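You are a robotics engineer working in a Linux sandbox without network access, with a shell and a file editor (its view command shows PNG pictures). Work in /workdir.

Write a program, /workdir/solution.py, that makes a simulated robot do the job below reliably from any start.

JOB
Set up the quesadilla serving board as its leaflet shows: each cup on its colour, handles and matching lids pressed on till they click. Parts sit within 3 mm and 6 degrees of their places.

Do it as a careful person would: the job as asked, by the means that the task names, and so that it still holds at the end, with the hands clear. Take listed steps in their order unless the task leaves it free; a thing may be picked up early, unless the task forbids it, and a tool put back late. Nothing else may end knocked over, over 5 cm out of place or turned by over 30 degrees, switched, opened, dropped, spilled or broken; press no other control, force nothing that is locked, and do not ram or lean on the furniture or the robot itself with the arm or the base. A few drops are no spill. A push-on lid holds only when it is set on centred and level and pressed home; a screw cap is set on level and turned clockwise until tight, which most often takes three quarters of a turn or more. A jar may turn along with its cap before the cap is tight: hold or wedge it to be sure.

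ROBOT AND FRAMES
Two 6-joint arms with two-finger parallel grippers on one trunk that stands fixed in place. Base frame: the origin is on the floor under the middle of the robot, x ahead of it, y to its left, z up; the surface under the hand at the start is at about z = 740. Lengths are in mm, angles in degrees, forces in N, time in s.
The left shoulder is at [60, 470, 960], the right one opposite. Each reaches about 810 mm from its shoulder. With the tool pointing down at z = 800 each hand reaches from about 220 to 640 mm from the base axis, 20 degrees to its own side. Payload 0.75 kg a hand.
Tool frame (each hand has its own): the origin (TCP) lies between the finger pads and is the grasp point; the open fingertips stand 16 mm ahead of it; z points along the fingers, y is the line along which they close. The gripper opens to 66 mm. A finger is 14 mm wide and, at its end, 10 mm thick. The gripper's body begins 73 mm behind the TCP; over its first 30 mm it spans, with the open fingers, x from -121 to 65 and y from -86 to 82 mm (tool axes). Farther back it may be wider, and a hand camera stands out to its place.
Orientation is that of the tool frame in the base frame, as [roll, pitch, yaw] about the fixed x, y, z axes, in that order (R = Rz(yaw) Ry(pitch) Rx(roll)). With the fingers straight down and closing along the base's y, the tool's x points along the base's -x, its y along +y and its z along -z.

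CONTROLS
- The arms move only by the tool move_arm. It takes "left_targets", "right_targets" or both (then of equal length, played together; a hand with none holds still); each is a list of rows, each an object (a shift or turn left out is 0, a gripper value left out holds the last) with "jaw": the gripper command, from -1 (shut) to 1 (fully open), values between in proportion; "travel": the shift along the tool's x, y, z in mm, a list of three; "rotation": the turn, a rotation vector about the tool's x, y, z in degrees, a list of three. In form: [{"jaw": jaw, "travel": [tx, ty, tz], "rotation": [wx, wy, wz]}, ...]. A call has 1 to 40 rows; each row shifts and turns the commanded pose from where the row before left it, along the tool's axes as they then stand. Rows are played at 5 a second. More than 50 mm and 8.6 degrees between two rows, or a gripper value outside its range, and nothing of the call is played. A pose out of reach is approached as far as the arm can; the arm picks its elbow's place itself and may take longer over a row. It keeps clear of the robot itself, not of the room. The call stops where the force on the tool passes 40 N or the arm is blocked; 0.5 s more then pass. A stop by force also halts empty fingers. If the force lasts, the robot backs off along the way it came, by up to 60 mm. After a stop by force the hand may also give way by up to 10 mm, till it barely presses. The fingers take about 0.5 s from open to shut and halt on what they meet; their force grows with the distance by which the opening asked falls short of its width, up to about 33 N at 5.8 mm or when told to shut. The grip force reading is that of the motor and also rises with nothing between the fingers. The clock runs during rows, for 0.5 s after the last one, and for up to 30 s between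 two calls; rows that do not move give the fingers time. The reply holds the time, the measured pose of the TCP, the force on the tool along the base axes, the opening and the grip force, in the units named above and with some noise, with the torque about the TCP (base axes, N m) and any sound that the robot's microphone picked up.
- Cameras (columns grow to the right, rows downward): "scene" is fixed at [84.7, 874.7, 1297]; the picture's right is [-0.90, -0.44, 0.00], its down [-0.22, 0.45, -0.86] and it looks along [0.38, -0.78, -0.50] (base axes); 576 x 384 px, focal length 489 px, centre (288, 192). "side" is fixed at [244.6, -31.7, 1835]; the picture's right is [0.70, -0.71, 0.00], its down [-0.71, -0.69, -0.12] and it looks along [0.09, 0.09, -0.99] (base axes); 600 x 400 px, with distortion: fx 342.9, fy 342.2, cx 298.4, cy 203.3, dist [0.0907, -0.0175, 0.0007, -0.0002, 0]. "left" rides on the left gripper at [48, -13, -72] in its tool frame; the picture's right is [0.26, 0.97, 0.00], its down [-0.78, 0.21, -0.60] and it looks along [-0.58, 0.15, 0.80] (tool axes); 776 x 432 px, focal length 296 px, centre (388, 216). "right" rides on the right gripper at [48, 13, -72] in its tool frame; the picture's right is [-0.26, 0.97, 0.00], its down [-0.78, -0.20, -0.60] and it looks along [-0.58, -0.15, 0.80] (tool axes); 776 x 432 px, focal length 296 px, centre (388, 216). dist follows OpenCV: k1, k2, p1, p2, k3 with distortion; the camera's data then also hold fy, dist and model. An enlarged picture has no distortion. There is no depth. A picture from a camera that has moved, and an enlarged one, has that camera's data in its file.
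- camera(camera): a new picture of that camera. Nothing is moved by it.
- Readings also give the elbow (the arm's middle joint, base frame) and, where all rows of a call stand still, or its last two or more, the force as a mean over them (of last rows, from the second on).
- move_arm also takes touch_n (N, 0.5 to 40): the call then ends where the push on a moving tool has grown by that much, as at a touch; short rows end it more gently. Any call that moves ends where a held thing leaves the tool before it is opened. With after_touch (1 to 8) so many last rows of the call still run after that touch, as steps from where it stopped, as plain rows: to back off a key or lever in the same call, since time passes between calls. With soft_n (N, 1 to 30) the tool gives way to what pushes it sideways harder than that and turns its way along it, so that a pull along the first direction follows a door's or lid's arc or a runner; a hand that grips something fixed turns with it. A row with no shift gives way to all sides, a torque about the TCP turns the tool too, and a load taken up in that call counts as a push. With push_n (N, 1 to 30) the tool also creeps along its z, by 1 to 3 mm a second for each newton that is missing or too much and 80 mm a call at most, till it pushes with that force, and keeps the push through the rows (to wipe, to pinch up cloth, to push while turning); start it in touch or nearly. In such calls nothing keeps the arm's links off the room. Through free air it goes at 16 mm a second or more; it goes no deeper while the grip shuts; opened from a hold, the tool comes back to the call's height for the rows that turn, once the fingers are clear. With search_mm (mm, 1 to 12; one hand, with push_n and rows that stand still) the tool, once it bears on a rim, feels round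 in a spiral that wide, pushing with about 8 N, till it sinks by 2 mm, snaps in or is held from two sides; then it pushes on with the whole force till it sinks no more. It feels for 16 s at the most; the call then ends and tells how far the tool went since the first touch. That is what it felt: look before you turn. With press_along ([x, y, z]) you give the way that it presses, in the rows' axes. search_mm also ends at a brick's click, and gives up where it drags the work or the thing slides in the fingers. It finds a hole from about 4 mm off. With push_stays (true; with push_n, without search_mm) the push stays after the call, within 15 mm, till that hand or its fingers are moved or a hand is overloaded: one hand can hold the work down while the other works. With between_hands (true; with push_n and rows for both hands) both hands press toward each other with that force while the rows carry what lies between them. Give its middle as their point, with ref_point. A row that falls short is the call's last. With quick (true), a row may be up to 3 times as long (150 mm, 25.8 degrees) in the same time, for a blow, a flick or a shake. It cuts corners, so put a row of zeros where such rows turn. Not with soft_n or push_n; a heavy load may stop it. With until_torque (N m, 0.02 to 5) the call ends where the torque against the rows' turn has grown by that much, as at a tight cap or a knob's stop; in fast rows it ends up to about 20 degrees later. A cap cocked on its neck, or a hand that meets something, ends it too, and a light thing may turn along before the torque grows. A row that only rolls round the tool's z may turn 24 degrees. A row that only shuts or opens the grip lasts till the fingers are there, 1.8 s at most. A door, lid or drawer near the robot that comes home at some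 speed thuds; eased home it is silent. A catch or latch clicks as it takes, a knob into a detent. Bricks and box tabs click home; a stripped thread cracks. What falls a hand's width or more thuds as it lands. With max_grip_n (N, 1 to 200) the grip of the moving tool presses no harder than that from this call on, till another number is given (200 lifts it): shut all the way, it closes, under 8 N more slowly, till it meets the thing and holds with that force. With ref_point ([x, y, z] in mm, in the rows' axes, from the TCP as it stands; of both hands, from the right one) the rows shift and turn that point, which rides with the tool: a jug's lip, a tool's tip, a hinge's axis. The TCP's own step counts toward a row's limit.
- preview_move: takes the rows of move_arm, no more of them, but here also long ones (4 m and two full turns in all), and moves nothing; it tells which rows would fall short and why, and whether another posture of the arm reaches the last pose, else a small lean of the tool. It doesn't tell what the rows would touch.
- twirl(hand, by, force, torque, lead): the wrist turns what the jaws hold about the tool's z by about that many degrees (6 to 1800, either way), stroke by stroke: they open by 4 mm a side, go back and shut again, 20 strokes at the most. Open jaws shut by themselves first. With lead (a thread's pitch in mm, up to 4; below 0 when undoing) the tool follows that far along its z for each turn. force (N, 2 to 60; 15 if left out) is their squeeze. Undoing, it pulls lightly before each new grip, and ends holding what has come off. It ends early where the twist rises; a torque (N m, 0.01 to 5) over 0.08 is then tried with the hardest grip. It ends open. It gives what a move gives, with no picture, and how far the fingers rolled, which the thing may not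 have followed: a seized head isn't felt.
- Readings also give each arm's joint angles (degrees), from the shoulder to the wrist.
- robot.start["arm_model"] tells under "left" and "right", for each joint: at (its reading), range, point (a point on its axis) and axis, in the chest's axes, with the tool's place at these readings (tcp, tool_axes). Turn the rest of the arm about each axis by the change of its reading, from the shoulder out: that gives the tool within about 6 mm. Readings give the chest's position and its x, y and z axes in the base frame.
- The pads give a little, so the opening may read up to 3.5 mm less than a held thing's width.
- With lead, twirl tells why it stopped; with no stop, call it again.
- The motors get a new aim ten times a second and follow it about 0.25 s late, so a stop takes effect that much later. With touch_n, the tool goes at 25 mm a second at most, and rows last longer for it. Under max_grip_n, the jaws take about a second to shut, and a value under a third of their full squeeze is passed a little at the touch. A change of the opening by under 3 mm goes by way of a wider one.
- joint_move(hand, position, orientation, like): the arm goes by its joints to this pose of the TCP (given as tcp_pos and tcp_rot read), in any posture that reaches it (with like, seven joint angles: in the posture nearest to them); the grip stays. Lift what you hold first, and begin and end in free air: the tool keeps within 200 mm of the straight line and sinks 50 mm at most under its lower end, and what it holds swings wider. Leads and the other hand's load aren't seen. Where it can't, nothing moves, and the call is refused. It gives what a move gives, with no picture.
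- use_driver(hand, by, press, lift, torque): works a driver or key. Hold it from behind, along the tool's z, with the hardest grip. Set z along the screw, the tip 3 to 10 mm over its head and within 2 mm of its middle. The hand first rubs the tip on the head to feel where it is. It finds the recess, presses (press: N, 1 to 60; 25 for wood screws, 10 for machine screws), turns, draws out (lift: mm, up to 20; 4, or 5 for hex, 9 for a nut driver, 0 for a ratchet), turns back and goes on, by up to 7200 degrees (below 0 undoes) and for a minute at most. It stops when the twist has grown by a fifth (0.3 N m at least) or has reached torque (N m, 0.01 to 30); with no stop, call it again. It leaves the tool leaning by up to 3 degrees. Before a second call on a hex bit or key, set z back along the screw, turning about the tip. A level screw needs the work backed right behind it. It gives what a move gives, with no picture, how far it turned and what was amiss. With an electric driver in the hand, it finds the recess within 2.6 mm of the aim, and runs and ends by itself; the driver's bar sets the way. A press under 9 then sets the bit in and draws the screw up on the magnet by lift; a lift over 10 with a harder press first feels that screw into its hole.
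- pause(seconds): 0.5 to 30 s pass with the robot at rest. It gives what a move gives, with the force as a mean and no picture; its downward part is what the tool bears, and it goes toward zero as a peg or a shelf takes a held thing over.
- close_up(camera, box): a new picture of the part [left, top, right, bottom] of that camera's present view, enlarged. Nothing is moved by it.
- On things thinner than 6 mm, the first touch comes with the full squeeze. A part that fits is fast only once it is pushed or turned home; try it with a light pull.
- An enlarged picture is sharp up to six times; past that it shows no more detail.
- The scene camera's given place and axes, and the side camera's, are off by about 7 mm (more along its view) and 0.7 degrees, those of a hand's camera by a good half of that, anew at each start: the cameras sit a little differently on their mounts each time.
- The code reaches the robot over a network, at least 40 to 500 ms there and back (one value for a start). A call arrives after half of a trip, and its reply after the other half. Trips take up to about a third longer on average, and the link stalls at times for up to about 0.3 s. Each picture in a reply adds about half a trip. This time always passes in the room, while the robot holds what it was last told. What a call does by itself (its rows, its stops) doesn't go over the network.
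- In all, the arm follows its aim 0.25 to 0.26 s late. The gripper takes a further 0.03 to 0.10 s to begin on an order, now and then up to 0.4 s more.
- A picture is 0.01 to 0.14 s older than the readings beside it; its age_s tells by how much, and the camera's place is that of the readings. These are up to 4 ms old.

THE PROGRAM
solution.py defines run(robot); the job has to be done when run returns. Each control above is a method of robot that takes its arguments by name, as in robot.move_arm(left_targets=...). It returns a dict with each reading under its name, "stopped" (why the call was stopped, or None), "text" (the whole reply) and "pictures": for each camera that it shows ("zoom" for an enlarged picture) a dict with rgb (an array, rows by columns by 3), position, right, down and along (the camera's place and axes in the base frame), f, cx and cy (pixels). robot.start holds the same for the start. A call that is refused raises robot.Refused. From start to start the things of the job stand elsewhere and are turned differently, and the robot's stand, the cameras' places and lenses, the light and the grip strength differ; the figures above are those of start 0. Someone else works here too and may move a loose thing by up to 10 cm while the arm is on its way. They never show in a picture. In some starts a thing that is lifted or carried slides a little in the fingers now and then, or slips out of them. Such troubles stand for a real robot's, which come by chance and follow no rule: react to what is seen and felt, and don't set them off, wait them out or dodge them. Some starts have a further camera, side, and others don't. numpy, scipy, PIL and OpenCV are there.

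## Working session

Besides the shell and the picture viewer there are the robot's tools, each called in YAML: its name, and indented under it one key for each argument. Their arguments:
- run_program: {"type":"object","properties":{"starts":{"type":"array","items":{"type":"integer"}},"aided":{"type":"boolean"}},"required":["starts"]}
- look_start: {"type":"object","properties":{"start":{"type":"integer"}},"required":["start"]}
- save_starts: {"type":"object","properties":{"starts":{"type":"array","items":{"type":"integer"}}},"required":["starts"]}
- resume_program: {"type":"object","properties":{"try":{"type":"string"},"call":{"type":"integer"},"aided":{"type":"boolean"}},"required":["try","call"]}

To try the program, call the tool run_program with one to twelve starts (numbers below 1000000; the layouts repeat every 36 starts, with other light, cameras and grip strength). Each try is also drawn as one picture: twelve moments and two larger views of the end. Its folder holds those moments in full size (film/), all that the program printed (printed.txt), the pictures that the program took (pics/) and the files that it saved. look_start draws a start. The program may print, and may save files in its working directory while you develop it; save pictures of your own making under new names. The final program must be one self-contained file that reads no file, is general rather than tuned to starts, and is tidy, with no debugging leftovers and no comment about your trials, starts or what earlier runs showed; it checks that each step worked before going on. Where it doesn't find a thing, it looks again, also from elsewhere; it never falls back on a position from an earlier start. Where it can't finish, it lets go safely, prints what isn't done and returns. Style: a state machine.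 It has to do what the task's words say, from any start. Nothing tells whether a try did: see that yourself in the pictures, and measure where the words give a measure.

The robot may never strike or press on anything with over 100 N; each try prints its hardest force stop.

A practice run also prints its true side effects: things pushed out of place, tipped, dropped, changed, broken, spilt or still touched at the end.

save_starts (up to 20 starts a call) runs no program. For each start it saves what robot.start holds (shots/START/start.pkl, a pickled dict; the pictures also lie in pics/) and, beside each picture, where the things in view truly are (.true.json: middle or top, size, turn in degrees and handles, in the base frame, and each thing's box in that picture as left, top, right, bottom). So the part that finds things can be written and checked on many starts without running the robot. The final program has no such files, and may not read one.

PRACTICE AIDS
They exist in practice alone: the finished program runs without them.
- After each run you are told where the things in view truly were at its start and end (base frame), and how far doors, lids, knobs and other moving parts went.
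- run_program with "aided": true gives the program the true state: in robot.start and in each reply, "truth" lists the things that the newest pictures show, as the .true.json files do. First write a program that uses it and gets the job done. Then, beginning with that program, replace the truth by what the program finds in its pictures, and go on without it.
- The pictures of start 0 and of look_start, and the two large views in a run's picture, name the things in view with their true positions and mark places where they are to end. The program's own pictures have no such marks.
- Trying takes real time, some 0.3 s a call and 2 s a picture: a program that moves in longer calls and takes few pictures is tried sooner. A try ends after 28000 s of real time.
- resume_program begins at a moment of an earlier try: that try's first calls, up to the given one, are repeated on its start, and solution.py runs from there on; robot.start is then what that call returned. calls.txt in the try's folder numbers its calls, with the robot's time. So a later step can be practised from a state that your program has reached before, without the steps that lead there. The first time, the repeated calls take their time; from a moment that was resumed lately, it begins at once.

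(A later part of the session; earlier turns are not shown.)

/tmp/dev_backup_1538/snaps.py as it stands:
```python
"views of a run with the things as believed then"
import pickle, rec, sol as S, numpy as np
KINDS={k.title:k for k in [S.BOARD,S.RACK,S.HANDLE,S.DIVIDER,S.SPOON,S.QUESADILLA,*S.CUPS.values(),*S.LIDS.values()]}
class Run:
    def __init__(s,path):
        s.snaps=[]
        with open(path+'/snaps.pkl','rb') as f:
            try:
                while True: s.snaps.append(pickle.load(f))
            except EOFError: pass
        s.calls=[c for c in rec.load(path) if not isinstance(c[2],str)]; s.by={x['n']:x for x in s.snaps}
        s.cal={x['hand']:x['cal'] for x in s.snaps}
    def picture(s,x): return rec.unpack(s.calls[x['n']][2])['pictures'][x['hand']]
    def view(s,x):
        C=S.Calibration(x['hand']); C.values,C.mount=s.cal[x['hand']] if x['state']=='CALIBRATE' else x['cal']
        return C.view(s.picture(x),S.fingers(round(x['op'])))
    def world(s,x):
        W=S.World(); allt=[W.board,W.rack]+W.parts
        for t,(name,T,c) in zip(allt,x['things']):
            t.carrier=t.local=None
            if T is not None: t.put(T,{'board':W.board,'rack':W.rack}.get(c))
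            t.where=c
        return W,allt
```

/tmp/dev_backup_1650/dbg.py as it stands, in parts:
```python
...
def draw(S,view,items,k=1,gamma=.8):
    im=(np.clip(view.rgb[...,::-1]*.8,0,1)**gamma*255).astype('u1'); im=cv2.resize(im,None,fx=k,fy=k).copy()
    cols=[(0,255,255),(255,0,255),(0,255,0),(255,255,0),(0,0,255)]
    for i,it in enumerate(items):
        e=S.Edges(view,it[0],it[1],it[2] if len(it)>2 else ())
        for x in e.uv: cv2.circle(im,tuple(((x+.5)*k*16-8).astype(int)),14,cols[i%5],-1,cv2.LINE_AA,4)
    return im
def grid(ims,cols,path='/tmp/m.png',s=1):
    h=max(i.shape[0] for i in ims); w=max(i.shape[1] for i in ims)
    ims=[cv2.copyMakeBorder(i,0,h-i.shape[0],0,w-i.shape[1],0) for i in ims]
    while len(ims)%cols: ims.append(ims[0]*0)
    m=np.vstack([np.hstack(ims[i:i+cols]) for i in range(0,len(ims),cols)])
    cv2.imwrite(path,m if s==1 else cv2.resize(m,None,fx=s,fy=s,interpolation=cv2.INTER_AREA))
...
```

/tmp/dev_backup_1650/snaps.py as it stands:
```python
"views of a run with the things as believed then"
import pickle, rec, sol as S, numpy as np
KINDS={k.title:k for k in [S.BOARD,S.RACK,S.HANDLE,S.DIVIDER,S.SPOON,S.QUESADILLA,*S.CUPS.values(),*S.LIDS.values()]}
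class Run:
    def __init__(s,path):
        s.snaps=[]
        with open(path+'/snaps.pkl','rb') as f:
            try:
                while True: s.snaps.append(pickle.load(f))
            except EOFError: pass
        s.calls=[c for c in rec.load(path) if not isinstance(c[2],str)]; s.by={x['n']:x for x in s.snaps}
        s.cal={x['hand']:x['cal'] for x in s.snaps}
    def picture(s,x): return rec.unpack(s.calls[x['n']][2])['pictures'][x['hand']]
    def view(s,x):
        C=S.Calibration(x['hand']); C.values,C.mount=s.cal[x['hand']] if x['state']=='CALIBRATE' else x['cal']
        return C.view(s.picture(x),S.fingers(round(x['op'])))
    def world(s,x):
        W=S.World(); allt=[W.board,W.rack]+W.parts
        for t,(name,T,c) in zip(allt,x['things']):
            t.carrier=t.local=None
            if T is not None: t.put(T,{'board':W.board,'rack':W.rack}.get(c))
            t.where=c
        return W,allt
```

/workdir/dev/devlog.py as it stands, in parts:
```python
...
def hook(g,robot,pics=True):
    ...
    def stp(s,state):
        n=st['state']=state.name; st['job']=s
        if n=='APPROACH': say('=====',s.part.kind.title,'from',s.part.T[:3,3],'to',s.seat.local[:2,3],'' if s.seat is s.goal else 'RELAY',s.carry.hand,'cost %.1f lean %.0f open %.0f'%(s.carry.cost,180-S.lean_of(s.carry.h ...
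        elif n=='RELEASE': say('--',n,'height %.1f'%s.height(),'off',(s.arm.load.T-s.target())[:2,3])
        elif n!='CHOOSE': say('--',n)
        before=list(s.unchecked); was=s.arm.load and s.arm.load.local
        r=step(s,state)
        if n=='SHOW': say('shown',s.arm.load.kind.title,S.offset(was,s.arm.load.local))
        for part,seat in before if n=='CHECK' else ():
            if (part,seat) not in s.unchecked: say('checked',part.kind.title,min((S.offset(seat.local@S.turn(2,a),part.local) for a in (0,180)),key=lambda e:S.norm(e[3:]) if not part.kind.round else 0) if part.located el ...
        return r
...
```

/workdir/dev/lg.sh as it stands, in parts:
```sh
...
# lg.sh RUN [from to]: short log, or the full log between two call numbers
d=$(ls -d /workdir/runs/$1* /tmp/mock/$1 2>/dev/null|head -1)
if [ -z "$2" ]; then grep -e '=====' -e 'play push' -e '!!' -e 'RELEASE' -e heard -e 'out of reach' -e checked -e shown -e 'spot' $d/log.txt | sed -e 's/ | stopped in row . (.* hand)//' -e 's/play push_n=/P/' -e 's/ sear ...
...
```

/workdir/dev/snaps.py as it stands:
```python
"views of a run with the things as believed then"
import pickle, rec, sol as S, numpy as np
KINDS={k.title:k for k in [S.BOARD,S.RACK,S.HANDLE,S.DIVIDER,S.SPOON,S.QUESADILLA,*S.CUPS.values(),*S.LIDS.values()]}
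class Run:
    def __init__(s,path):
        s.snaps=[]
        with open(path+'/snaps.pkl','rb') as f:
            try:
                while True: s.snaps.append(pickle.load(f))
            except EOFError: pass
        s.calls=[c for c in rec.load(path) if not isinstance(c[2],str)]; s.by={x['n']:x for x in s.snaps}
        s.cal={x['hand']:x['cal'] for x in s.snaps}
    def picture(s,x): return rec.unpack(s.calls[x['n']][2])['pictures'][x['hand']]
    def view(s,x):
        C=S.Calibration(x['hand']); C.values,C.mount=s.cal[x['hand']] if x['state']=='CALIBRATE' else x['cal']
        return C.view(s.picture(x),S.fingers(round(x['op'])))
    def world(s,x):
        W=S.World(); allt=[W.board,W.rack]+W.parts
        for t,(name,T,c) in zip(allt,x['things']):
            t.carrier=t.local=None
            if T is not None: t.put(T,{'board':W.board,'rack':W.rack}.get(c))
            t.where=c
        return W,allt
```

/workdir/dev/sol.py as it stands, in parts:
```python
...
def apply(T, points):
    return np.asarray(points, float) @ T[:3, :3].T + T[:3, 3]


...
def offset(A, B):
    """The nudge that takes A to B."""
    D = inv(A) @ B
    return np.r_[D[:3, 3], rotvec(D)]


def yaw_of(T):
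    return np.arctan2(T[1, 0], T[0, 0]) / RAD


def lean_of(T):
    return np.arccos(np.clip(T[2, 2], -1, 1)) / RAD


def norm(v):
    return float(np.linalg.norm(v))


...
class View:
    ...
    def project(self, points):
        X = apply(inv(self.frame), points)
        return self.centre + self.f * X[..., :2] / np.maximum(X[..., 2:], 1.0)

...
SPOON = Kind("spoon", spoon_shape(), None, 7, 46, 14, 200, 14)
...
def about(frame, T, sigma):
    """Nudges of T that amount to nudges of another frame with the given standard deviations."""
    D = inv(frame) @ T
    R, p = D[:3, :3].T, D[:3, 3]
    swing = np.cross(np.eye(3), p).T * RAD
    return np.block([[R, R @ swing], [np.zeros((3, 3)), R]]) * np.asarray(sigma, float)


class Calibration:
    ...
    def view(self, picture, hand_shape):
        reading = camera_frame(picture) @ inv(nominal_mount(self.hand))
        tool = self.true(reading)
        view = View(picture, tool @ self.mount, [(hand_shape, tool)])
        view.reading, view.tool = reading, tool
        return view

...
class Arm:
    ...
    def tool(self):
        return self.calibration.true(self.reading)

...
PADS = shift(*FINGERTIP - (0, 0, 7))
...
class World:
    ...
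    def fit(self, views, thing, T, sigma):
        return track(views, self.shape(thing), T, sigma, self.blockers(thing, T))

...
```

```bash
cd /workdir/dev; cat > t5.py <<'E'
import snaps, sol as S, numpy as np, sys, dbg, cv2
from sol import *
np.set_printoptions(suppress=True,precision=1,linewidth=200,floatmode='fixed')
ims=[]
for run in sys.argv[1:]:
  R=snaps.Run('/workdir/runs/'+run)
  for x in R.snaps:
    if x['part']<0 or x['things'][x['part']][0]!='spoon' or x['things'][x['part']][2]!='hand' or x['op']>20: continue
    W,allt=R.world(x); part=allt[x['part']]; v=R.view(x); T=part.T
    tr=x['truth']; tr=tr['things'] if isinstance(tr,dict) else tr
    P=apply(T,(0,0,42.3)); c=[t for t in tr if 'spoon' in t['name'] and norm(np.array(t['centre'])-P)<25]
    if not c: continue
    pads=v.tool@PADS; out=[]
    for sy in (0,6):
        sp=np.c_[about(pads,T,[1,.4,1,.5,1.4,.5]),(0,0,0,0,0,sy)]
        f=W.fit([v],part,T,sp); out.append('sup %.2f yawerr %5.1f d %s'%(f.support,(yaw_of(f.T)-c[0]['yaw']-90+90)%180-90,offset(T,f.T)))
    print(x['n'],x['state'],'lean %.0f'%(180-lean_of(v.tool)),*out)
    im=dbg.draw(S,v,[(SPOON.shape,f.T)],2); u=(v.project(apply(f.T,(0,0,68)))*2).astype(int); im=cv2.getRectSubPix(im,(300,360),(int(u[0]),int(u[1]))); cv2.putText(im,str(x['n']),(5,20),0,.6,(0,255,0),2); ims.append(im)
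dbg.grid(ims[::2][:18],6)
E
python t5.py 019_start15 019_start3
```

```text
597 SHOW lean 40 sup 0.79 yawerr  90.0 d [ 0.5  0.3 -0.4 -0.0 -0.6 -0.0] sup 0.80 yawerr  80.3 d [ 0.7  0.1 -0.5 -0.2 -1.4 -9.7]
606 ALIGN lean 40 sup 0.71 yawerr  89.6 d [ 1.3 -0.2 -0.7 -0.5 -1.8 -0.1] sup 0.83 yawerr  78.3 d [  1.0  -0.3  -0.3  -0.4  -1.6 -11.4]
608 ALIGN lean 39 sup 0.61 yawerr -89.9 d [ 0.9 -0.2 -0.8 -0.7 -1.7 -0.1] sup 0.71 yawerr  80.2 d [  1.2  -0.2   0.2  -0.4  -1.5 -10.0]
636 SHOW lean 8 sup 0.69 yawerr -76.9 d [-1.4 -0.3 -0.2 -0.6  2.2 -0.0] sup 0.67 yawerr -70.7 d [-1.3 -0.3  0.0 -0.3  1.4  6.2]
645 ALIGN lean 6 sup 0.69 yawerr -78.2 d [ 0.1 -0.0  0.3  0.4 -1.1 -0.1] sup 0.88 yawerr  89.5 d [ -0.0  -0.0  -0.1   0.3   0.3 -12.5]
647 ALIGN lean 7 sup 0.72 yawerr -78.3 d [-0.0  0.2  0.2  0.1 -0.2 -0.0] sup 0.80 yawerr -85.9 d [-0.1  0.1 -0.1 -0.0  0.6 -7.7]
654 INSERT lean 9 sup 0.79 yawerr -81.1 d [ 0.6  0.3  0.4  0.2 -0.8 -0.0] sup 0.84 yawerr -88.6 d [ 0.4  0.3 -0.1  0.0  0.1 -7.5]
675 SHOW lean 8 sup 0.61 yawerr -85.8 d [-0.6 -0.1 -0.1 -0.5  1.7  0.1] sup 0.67 yawerr -77.1 d [-0.6 -0.1 -0.3 -0.0  1.0  8.8]
684 ALIGN lean 6 sup 0.79 yawerr -85.3 d [ 0.5 -0.1  0.5  0.3 -1.6 -0.1] sup 0.83 yawerr  88.0 d [ 0.4 -0.1  0.2  0.3 -0.8 -6.8]
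686 ALIGN lean 7 sup 0.77 yawerr -86.2 d [ 0.1  0.1  0.4  0.1 -0.5 -0.0] sup 0.80 yawerr  89.4 d [ 0.0  0.1  0.2  0.0 -0.0 -4.4]
712 SHOW lean 8 sup 0.64 yawerr -86.9 d [-0.9 -0.1 -0.4  0.1  1.0  0.0] sup 0.68 yawerr -77.4 d [-1.0 -0.1 -0.5  0.0  1.3  9.5]
721 ALIGN lean 7 sup 0.81 yawerr -87.1 d [ 0.1 -0.0  0.3  0.0 -0.3 -0.0] sup 0.86 yawerr  89.6 d [ 0.0  0.0  0.0 -0.0  0.2 -3.3]
723 ALIGN lean 7 sup 0.75 yawerr -87.3 d [-0.0  0.2  0.1  0.2 -0.0 -0.0] sup 0.80 yawerr -89.7 d [-0.1  0.2 -0.1  0.1  0.3 -2.4]
748 SHOW lean 8 sup 0.65 yawerr -86.8 d [-0.8 -0.1 -0.4 -0.1  1.4  0.1] sup 0.68 yawerr -84.9 d [-0.8 -0.1 -0.4 -0.1  1.3  2.0]
757 ALIGN lean 7 sup 0.72 yawerr -78.2 d [-0.2 -0.3  0.7 -0.1 -0.7 -0.1] sup 0.87 yawerr -87.1 d [-0.4 -0.3  0.3 -0.2  0.3 -9.0]
759 ALIGN lean 8 sup 0.69 yawerr -78.5 d [-0.0  0.1  0.2  0.0 -0.2 -0.0] sup 0.79 yawerr -86.1 d [-0.1  0.1 -0.2 -0.1  0.6 -7.6]
767 INSERT lean 8 sup 0.70 yawerr -78.5 d [ 0.2  0.1  0.1  0.0 -0.3 -0.0] sup 0.81 yawerr -87.1 d [ 0.3  0.0 -0.6 -0.2  0.6 -8.7]
788 SHOW lean 8 sup 0.63 yawerr -85.0 d [-2.2 -0.1  0.0 -0.3  2.4  0.1] sup 0.65 yawerr -78.8 d [-2.2 -0.2  0.1 -0.1  1.8  6.2]
797 ALIGN lean 6 sup 0.81 yawerr -84.1 d [ 0.3 -0.0  0.2  0.3 -0.9 -0.1] sup 0.82 yawerr  88.9 d [ 0.1 -0.0 -0.2  0.2  0.0 -7.1]
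799 ALIGN lean 7 sup 0.75 yawerr -84.4 d [ 0.1  0.1  0.3  0.1 -0.3 -0.0] sup 0.76 yawerr -89.6 d [-0.0  0.1  0.1 -0.0  0.2 -5.2]
809 INSERT lean 9 sup 0.80 yawerr -83.7 d [ 0.1  0.1  0.8 -0.1 -0.5 -0.1] sup 0.82 yawerr  88.6 d [ 0.1  0.2  0.3 -0.2 -0.0 -7.8]
833 SHOW lean 32 sup 0.68 yawerr -79.9 d [ 3.8  0.2 -0.1 -0.2 -3.5 -0.1] sup 0.78 yawerr -88.9 d [ 3.6  0.1  0.2  0.0 -2.8 -9.1]
842 ALIGN lean 30 sup 0.81 yawerr -79.2 d [ 0.1 -0.1 -0.4 -0.0 -0.2 -0.1] sup 0.81 yawerr -88.2 d [ 0.8  0.0 -1.3  0.1 -0.8 -9.0]
844 ALIGN lean 29 sup 0.71 yawerr -79.5 d [ 0.9  0.1 -1.0 -0.1 -1.5 -0.1] sup 0.73 yawerr -87.4 d [ 1.0  0.0 -0.9  0.1 -1.1 -8.0]
854 INSERT lean 30 sup 0.65 yawerr -79.4 d [ 0.3 -0.1  0.5 -0.2 -0.1 -0.0] sup 0.63 yawerr -81.0 d [ 0.2 -0.1  0.3 -0.2 -0.1 -1.6]
878 SHOW lean 0 sup 0.68 yawerr -89.1 d [-0.9 -0.2  0.2 -0.1  0.3 -0.1] sup 0.71 yawerr  88.7 d [-0.9 -0.2 -0.0 -0.1  0.7 -2.4]
887 ALIGN lean 1 sup 0.84 yawerr -89.2 d [ 0.4  0.0  0.9 -0.1 -1.0 -0.1] sup 0.85 yawerr  89.4 d [ 0.3  0.0  0.6 -0.1 -0.5 -1.5]
889 ALIGN lean 1 sup 0.74 yawerr -88.8 d [-0.1  0.1 -0.0  0.1  0.2 -0.0] sup 0.74 yawerr -89.8 d [-0.0  0.1  0.1  0.1  0.2 -1.0]
898 INSERT lean 1 sup 0.62 yawerr -80.1 d [-0.1  0.0  0.9  0.2 -1.6 -0.1] sup 0.83 yawerr  87.6 d [  0.2   0.4   0.0   0.3  -0.6 -12.4]
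921 SHOW lean 1 sup 0.78 yawerr -89.7 d [ 0.0 -0.0  0.1  0.1 -0.2 -0.1] sup 0.80 yawerr  87.9 d [ 0.0 -0.0  0.1 -0.0  0.0 -2.5]
930 ALIGN lean 0 sup 0.86 yawerr  89.8 d [ 0.1  0.0  0.6 -0.1 -0.4 -0.1] sup 0.88 yawerr  87.4 d [ 0.0  0.1  0.4 -0.1 -0.1 -2.5]
932 ALIGN lean 1 sup 0.72 yawerr  90.0 d [ 0.1  0.0  0.4 -0.0 -0.4 -0.1] sup 0.72 yawerr  88.1 d [ 0.0  0.0  0.2 -0.1 -0.0 -2.0]
960 SHOW lean 24 sup 0.75 yawerr  89.1 d [ 0.1  0.3 -0.2  0.3  0.2  0.0] sup 0.62 yawerr  80.1 d [ 0.5  0.2 -1.2  0.1 -1.0 -9.0]
969 ALIGN lean 24 sup 0.85 yawerr  88.7 d [ 0.9  0.1 -0.4  0.2 -0.9 -0.0] sup 0.78 yawerr  88.3 d [ 0.8  0.1 -0.3  0.1 -0.9 -0.4]
971 ALIGN lean 23 sup 0.82 yawerr  88.9 d [-0.2 -0.1 -0.5 -0.0  0.1 -0.0] sup 0.72 yawerr  85.5 d [-0.2 -0.1 -0.5 -0.1  0.1 -3.4]
1323 SHOW lean 8 sup 0.69 yawerr -89.0 d [-0.1  0.1 -0.4  0.1  0.7  0.0] sup 0.71 yawerr -85.7 d [-0.1  0.0 -0.4  0.1  0.6  3.4]
1332 ALIGN lean 7 sup 0.79 yawerr -89.0 d [ 0.4 -0.0  0.4  0.1 -0.8 -0.1] sup 0.84 yawerr  88.7 d [ 0.4 -0.0  0.3  0.1 -0.5 -2.4]
1334 ALIGN lean 7 sup 0.78 yawerr -89.4 d [-0.0  0.2  0.1  0.2 -0.1 -0.1] sup 0.82 yawerr  88.4 d [-0.1  0.2  0.0  0.1  0.2 -2.2]
483 ALIGN lean 32 sup 0.74 yawerr  89.9 d [-0.9  0.3  0.2 -0.0  1.0  0.0] sup 0.73 yawerr -89.0 d [-0.9  0.3  0.2  0.1  1.0  1.1]
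485 ALIGN lean 31 sup 0.70 yawerr -90.0 d [ 2.1 -0.2 -0.6 -0.2 -1.1  0.0] sup 0.70 yawerr -82.8 d [ 2.1 -0.2 -0.2 -0.0 -1.6  7.2]
511 ALIGN lean 48 sup 0.62 yawerr -90.0 d [-0.4  0.1  0.1  0.0  0.4  0.0] sup 0.69 yawerr -79.1 d [-0.7  0.2 -0.2 -0.1  1.1 10.9]
516 SHOW lean 48 sup 0.75 yawerr -89.7 d [-1.2 -0.0 -0.8 -0.6  1.9  0.2] sup 0.90 yawerr -77.8 d [-0.8 -0.1 -0.4 -0.3  1.5 12.0]
525 ALIGN lean 48 sup 0.65 yawerr  89.9 d [-0.1  0.3 -0.0  0.1  0.2  0.0] sup 0.61 yawerr -80.5 d [-0.7  0.2 -0.5 -0.0  1.1  9.6]
527 ALIGN lean 48 sup 0.79 yawerr -89.9 d [-0.4 -0.0 -0.3  0.0  0.2  0.0] sup 0.80 yawerr  89.9 d [-0.2  0.0 -0.4  0.0  0.2 -0.1]
552 ALIGN lean 1 sup 0.81 yawerr -89.3 d [-1.2  0.1  0.4  0.2  0.3 -0.1] sup 0.84 yawerr  87.7 d [-1.2  0.1  0.4  0.1  0.6 -3.1]
554 ALIGN lean 0 sup 0.82 yawerr -89.2 d [-0.2  0.0  0.3  0.0  0.0 -0.0] sup 0.82 yawerr  89.1 d [-0.3  0.0  0.3 -0.1  0.2 -1.8]
582 ALIGN lean 39 sup 0.82 yawerr  89.5 d [-1.3 -0.1  0.3 -0.1  1.0 -0.0] sup 0.82 yawerr  88.8 d [-1.3 -0.1  0.3 -0.1  0.9 -0.7]
584 ALIGN lean 38 sup 0.84 yawerr  89.8 d [-0.5 -0.1 -0.0 -0.1  0.4 -0.0] sup 0.85 yawerr  88.7 d [-0.4 -0.1 -0.0 -0.2  0.2 -1.1]
590 INSERT lean 38 sup 0.60 yawerr  78.8 d [ 0.6 -0.5  0.3 -0.3 -0.6  0.0] sup 0.60 yawerr  79.5 d [ 0.6 -0.5  0.1 -0.3 -0.4  0.8]
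608 ALIGN lean 39 sup 0.69 yawerr  78.6 d [-0.9  0.1  0.6  0.2  0.8 -0.1] sup 0.71 yawerr  77.0 d [-0.8  0.1  0.5 -0.1  0.5 -1.7]
613 SHOW lean 39 sup 0.73 yawerr  77.9 d [-1.1 -0.0  0.5  0.1  0.9 -0.1] sup 0.87 yawerr  81.6 d [-1.2 -0.2  0.5 -0.2  0.7  3.6]
622 ALIGN lean 46 sup 0.77 yawerr  78.1 d [ 0.8 -0.0 -0.0 -0.7 -1.3  0.2] sup 0.93 yawerr  85.1 d [ 0.5  0.0 -0.1 -0.1 -0.4  7.2]
627 SHOW lean 48 sup 0.84 yawerr  78.1 d [ 0.0 -0.3  0.1 -0.5 -0.5  0.2] sup 0.94 yawerr  82.9 d [-0.2 -0.2 -0.0 -0.1  0.1  5.0]
636 SEARCH lean 4 sup 0.57 yawerr  70.9 d [ 1.1 -0.3 -0.2 -0.1 -0.6  0.0] sup 0.85 yawerr  81.5 d [ 1.0 -0.3 -0.3 -0.3 -0.7  6.8]
638 SEARCH lean 4 sup 0.68 yawerr  70.7 d [ 0.8 -0.1 -0.3 -0.6 -1.3  0.2] sup 0.87 yawerr  82.5 d [ 0.6 -0.1 -0.4 -0.1 -0.4  7.8]
640 ALIGN lean 46 sup 0.46 yawerr  78.0 d [ 0.6  0.2 -0.6 -0.0 -0.7  0.0] sup 0.67 yawerr  83.7 d [ 0.6  0.3 -0.5  0.3 -0.4  5.8]
645 SHOW lean 47 sup 0.80 yawerr  77.9 d [ 0.7 -0.5 -0.1 -0.8 -1.1  0.2] sup 0.95 yawerr  84.8 d [ 0.3 -0.5 -0.3 -0.3 -0.3  7.1]
654 SEARCH lean 4 sup 0.73 yawerr  70.8 d [ 1.1 -0.0 -0.5 -0.5 -1.4  0.1] sup 0.70 yawerr  57.4 d [ 0.9  0.0 -0.6  0.2 -0.2 -8.4]
656 SEARCH lean 4 sup 0.71 yawerr  69.6 d [ 0.7  0.0 -0.4  0.8  0.8 -0.1] sup 0.79 yawerr  80.0 d [ 0.7 -0.1 -0.4 -0.2 -0.5  6.5]
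659 ALIGN lean 46 sup 0.66 yawerr  77.0 d [ 1.1 -0.1 -0.4 -0.3 -1.1  0.1] sup 0.85 yawerr  80.6 d [ 0.6 -0.0 -0.7  0.1 -0.5  3.8]
661 ALIGN lean 47 sup 0.93 yawerr  77.9 d [-0.0 -0.0  0.0 -0.1 -0.1  0.1] sup 0.94 yawerr  79.4 d [-0.0 -0.0  0.0  0.1  0.1  1.6]
668 INSERT lean 48 sup 0.85 yawerr  76.2 d [ 0.5 -0.1 -0.2 -0.2 -0.4  0.1] sup 0.86 yawerr  77.7 d [ 0.4 -0.1 -0.2  0.0 -0.2  1.6]
676 SHOW lean 49 sup 0.86 yawerr  76.0 d [ 0.1 -0.2  0.0 -0.4 -0.5  0.1] sup 0.89 yawerr  80.1 d [-0.1 -0.1 -0.1 -0.1  0.0  4.2]
686 ALIGN lean 47 sup 0.83 yawerr  76.1 d [ 1.0 -0.1 -0.3 -0.4 -1.1  0.1] sup 0.89 yawerr  78.2 d [ 0.6 -0.0 -0.6  0.1 -0.4  2.3]
688 ALIGN lean 49 sup 0.93 yawerr  76.0 d [ 0.1 -0.0 -0.1 -0.0 -0.1  0.1] sup 0.94 yawerr  77.1 d [ 0.1  0.0 -0.1  0.1  0.1  1.2]
698 INSERT lean 50 sup 0.85 yawerr  75.5 d [ 0.4 -0.3 -0.1 -0.2 -0.4  0.1] sup 0.84 yawerr  77.0 d [ 0.3 -0.2 -0.1 -0.1 -0.1  1.6]
706 SHOW lean 50 sup 0.86 yawerr  75.2 d [-0.2 -0.0  0.0 -0.2 -0.2  0.1] sup 0.88 yawerr  78.1 d [-0.3  0.0  0.0  0.0  0.1  3.0]
715 SEARCH lean 4 sup 0.67 yawerr  66.6 d [ 1.0 -0.1 -0.8 -0.0 -0.7  0.0] sup 0.85 yawerr  60.6 d [ 1.2  0.1 -0.6  0.1 -0.5 -3.6]
717 SEARCH lean 4 sup 0.79 yawerr  66.4 d [ 0.6 -0.1 -0.5 -0.4 -0.8  0.1] sup 0.77 yawerr  71.9 d [ 0.5 -0.1 -0.5 -0.0 -0.4  3.4]
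719 ALIGN lean 49 sup 0.67 yawerr  75.5 d [ 0.8  0.1 -0.5 -0.2 -0.9  0.1] sup 0.73 yawerr  79.7 d [ 0.7  0.2 -0.5  0.2 -0.5  4.3]
721 ALIGN lean 50 sup 0.75 yawerr  75.7 d [-0.1 -0.2  0.1 -0.3 -0.2  0.1] sup 0.77 yawerr  78.2 d [-0.2 -0.2  0.0 -0.1  0.1  2.6]
729 INSERT lean 52 sup 0.84 yawerr  73.8 d [ 0.8 -0.6 -0.0 -0.6 -0.8  0.1] sup 0.83 yawerr  76.4 d [ 0.5 -0.6 -0.0 -0.3 -0.3  2.7]
736 SHOW lean 52 sup 0.96 yawerr  73.3 d [ 1.2 -0.2 -0.9 -0.3 -1.2  0.1] sup 0.98 yawerr  75.7 d [ 1.1 -0.2 -0.9 -0.1 -0.8  2.5]
745 ALIGN lean 55 sup 0.80 yawerr  73.8 d [ 0.8  0.0 -0.4 -0.2 -0.8  0.1] sup 0.82 yawerr  76.8 d [ 0.7  0.1 -0.5  0.1 -0.5  3.0]
747 ALIGN lean 56 sup 0.76 yawerr  73.5 d [ 0.3 -0.1  0.1 -0.2 -0.4  0.1] sup 0.77 yawerr  75.8 d [ 0.2 -0.1  0.1  0.0 -0.1  2.4]
753 INSERT lean 57 sup 0.90 yawerr  74.7 d [ 0.2 -0.4  0.1 -0.5 -0.5  0.1] sup 0.95 yawerr  77.8 d [ 0.0 -0.3 -0.0 -0.2 -0.1  3.1]
760 SHOW lean 57 sup 0.89 yawerr  75.0 d [-0.1 -0.2  0.1 -0.3 -0.1  0.1] sup 0.88 yawerr  76.9 d [-0.2 -0.2  0.0 -0.1  0.1  2.0]
769 ALIGN lean 55 sup 0.85 yawerr  75.4 d [ 0.6 -0.2 -0.4 -0.5 -0.9  0.1] sup 0.86 yawerr  79.0 d [ 0.4 -0.2 -0.5 -0.2 -0.4  3.8]
771 ALIGN lean 56 sup 0.77 yawerr  74.6 d [ 0.0 -0.0  0.1 -0.1 -0.2  0.1] sup 0.79 yawerr  77.0 d [-0.0 -0.0  0.0  0.1  0.1  2.5]
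778 INSERT lean 58 sup 0.61 yawerr  75.8 d [ 0.3 -0.1  0.0 -0.3 -0.5  0.1] sup 0.77 yawerr  78.9 d [ 0.1 -0.1 -0.1  0.0 -0.1  3.2]
785 SHOW lean 57 sup 0.69 yawerr  75.6 d [-0.9  0.0  1.2 -0.1  0.6  0.0] sup 0.68 yawerr  76.4 d [-0.9  0.0  1.1 -0.0  0.6  0.8]
794 ALIGN lean 55 sup 0.84 yawerr  76.4 d [ 0.8 -0.5 -0.5 -0.6 -1.1  0.2] sup 0.88 yawerr  81.5 d [ 0.5 -0.4 -0.6 -0.3 -0.5  5.2]
796 ALIGN lean 57 sup 0.82 yawerr  76.0 d [ 0.2 -0.2 -0.1 -0.4 -0.5  0.1] sup 0.82 yawerr  78.4 d [ 0.1 -0.1 -0.1 -0.2 -0.1  2.5]
803 SHOW lean 57 sup 0.85 yawerr  76.1 d [-0.1 -0.2  0.1 -0.3 -0.2  0.1] sup 0.85 yawerr  79.1 d [-0.3 -0.1  0.0 -0.1  0.1  3.0]
812 SEARCH lean 4 sup 0.86 yawerr  63.7 d [ 1.0 -0.2 -0.5 -0.6 -1.3  0.2] sup 0.92 yawerr  39.3 d [  0.9   0.0  -0.4   0.3   0.3 -13.0]
814 SEARCH lean 4 sup 0.70 yawerr  63.4 d [ 1.3 -0.2 -0.6 -0.6 -1.5  0.1] sup 0.79 yawerr  68.3 d [ 1.1 -0.1 -0.7 -0.0 -0.7  2.6]
```

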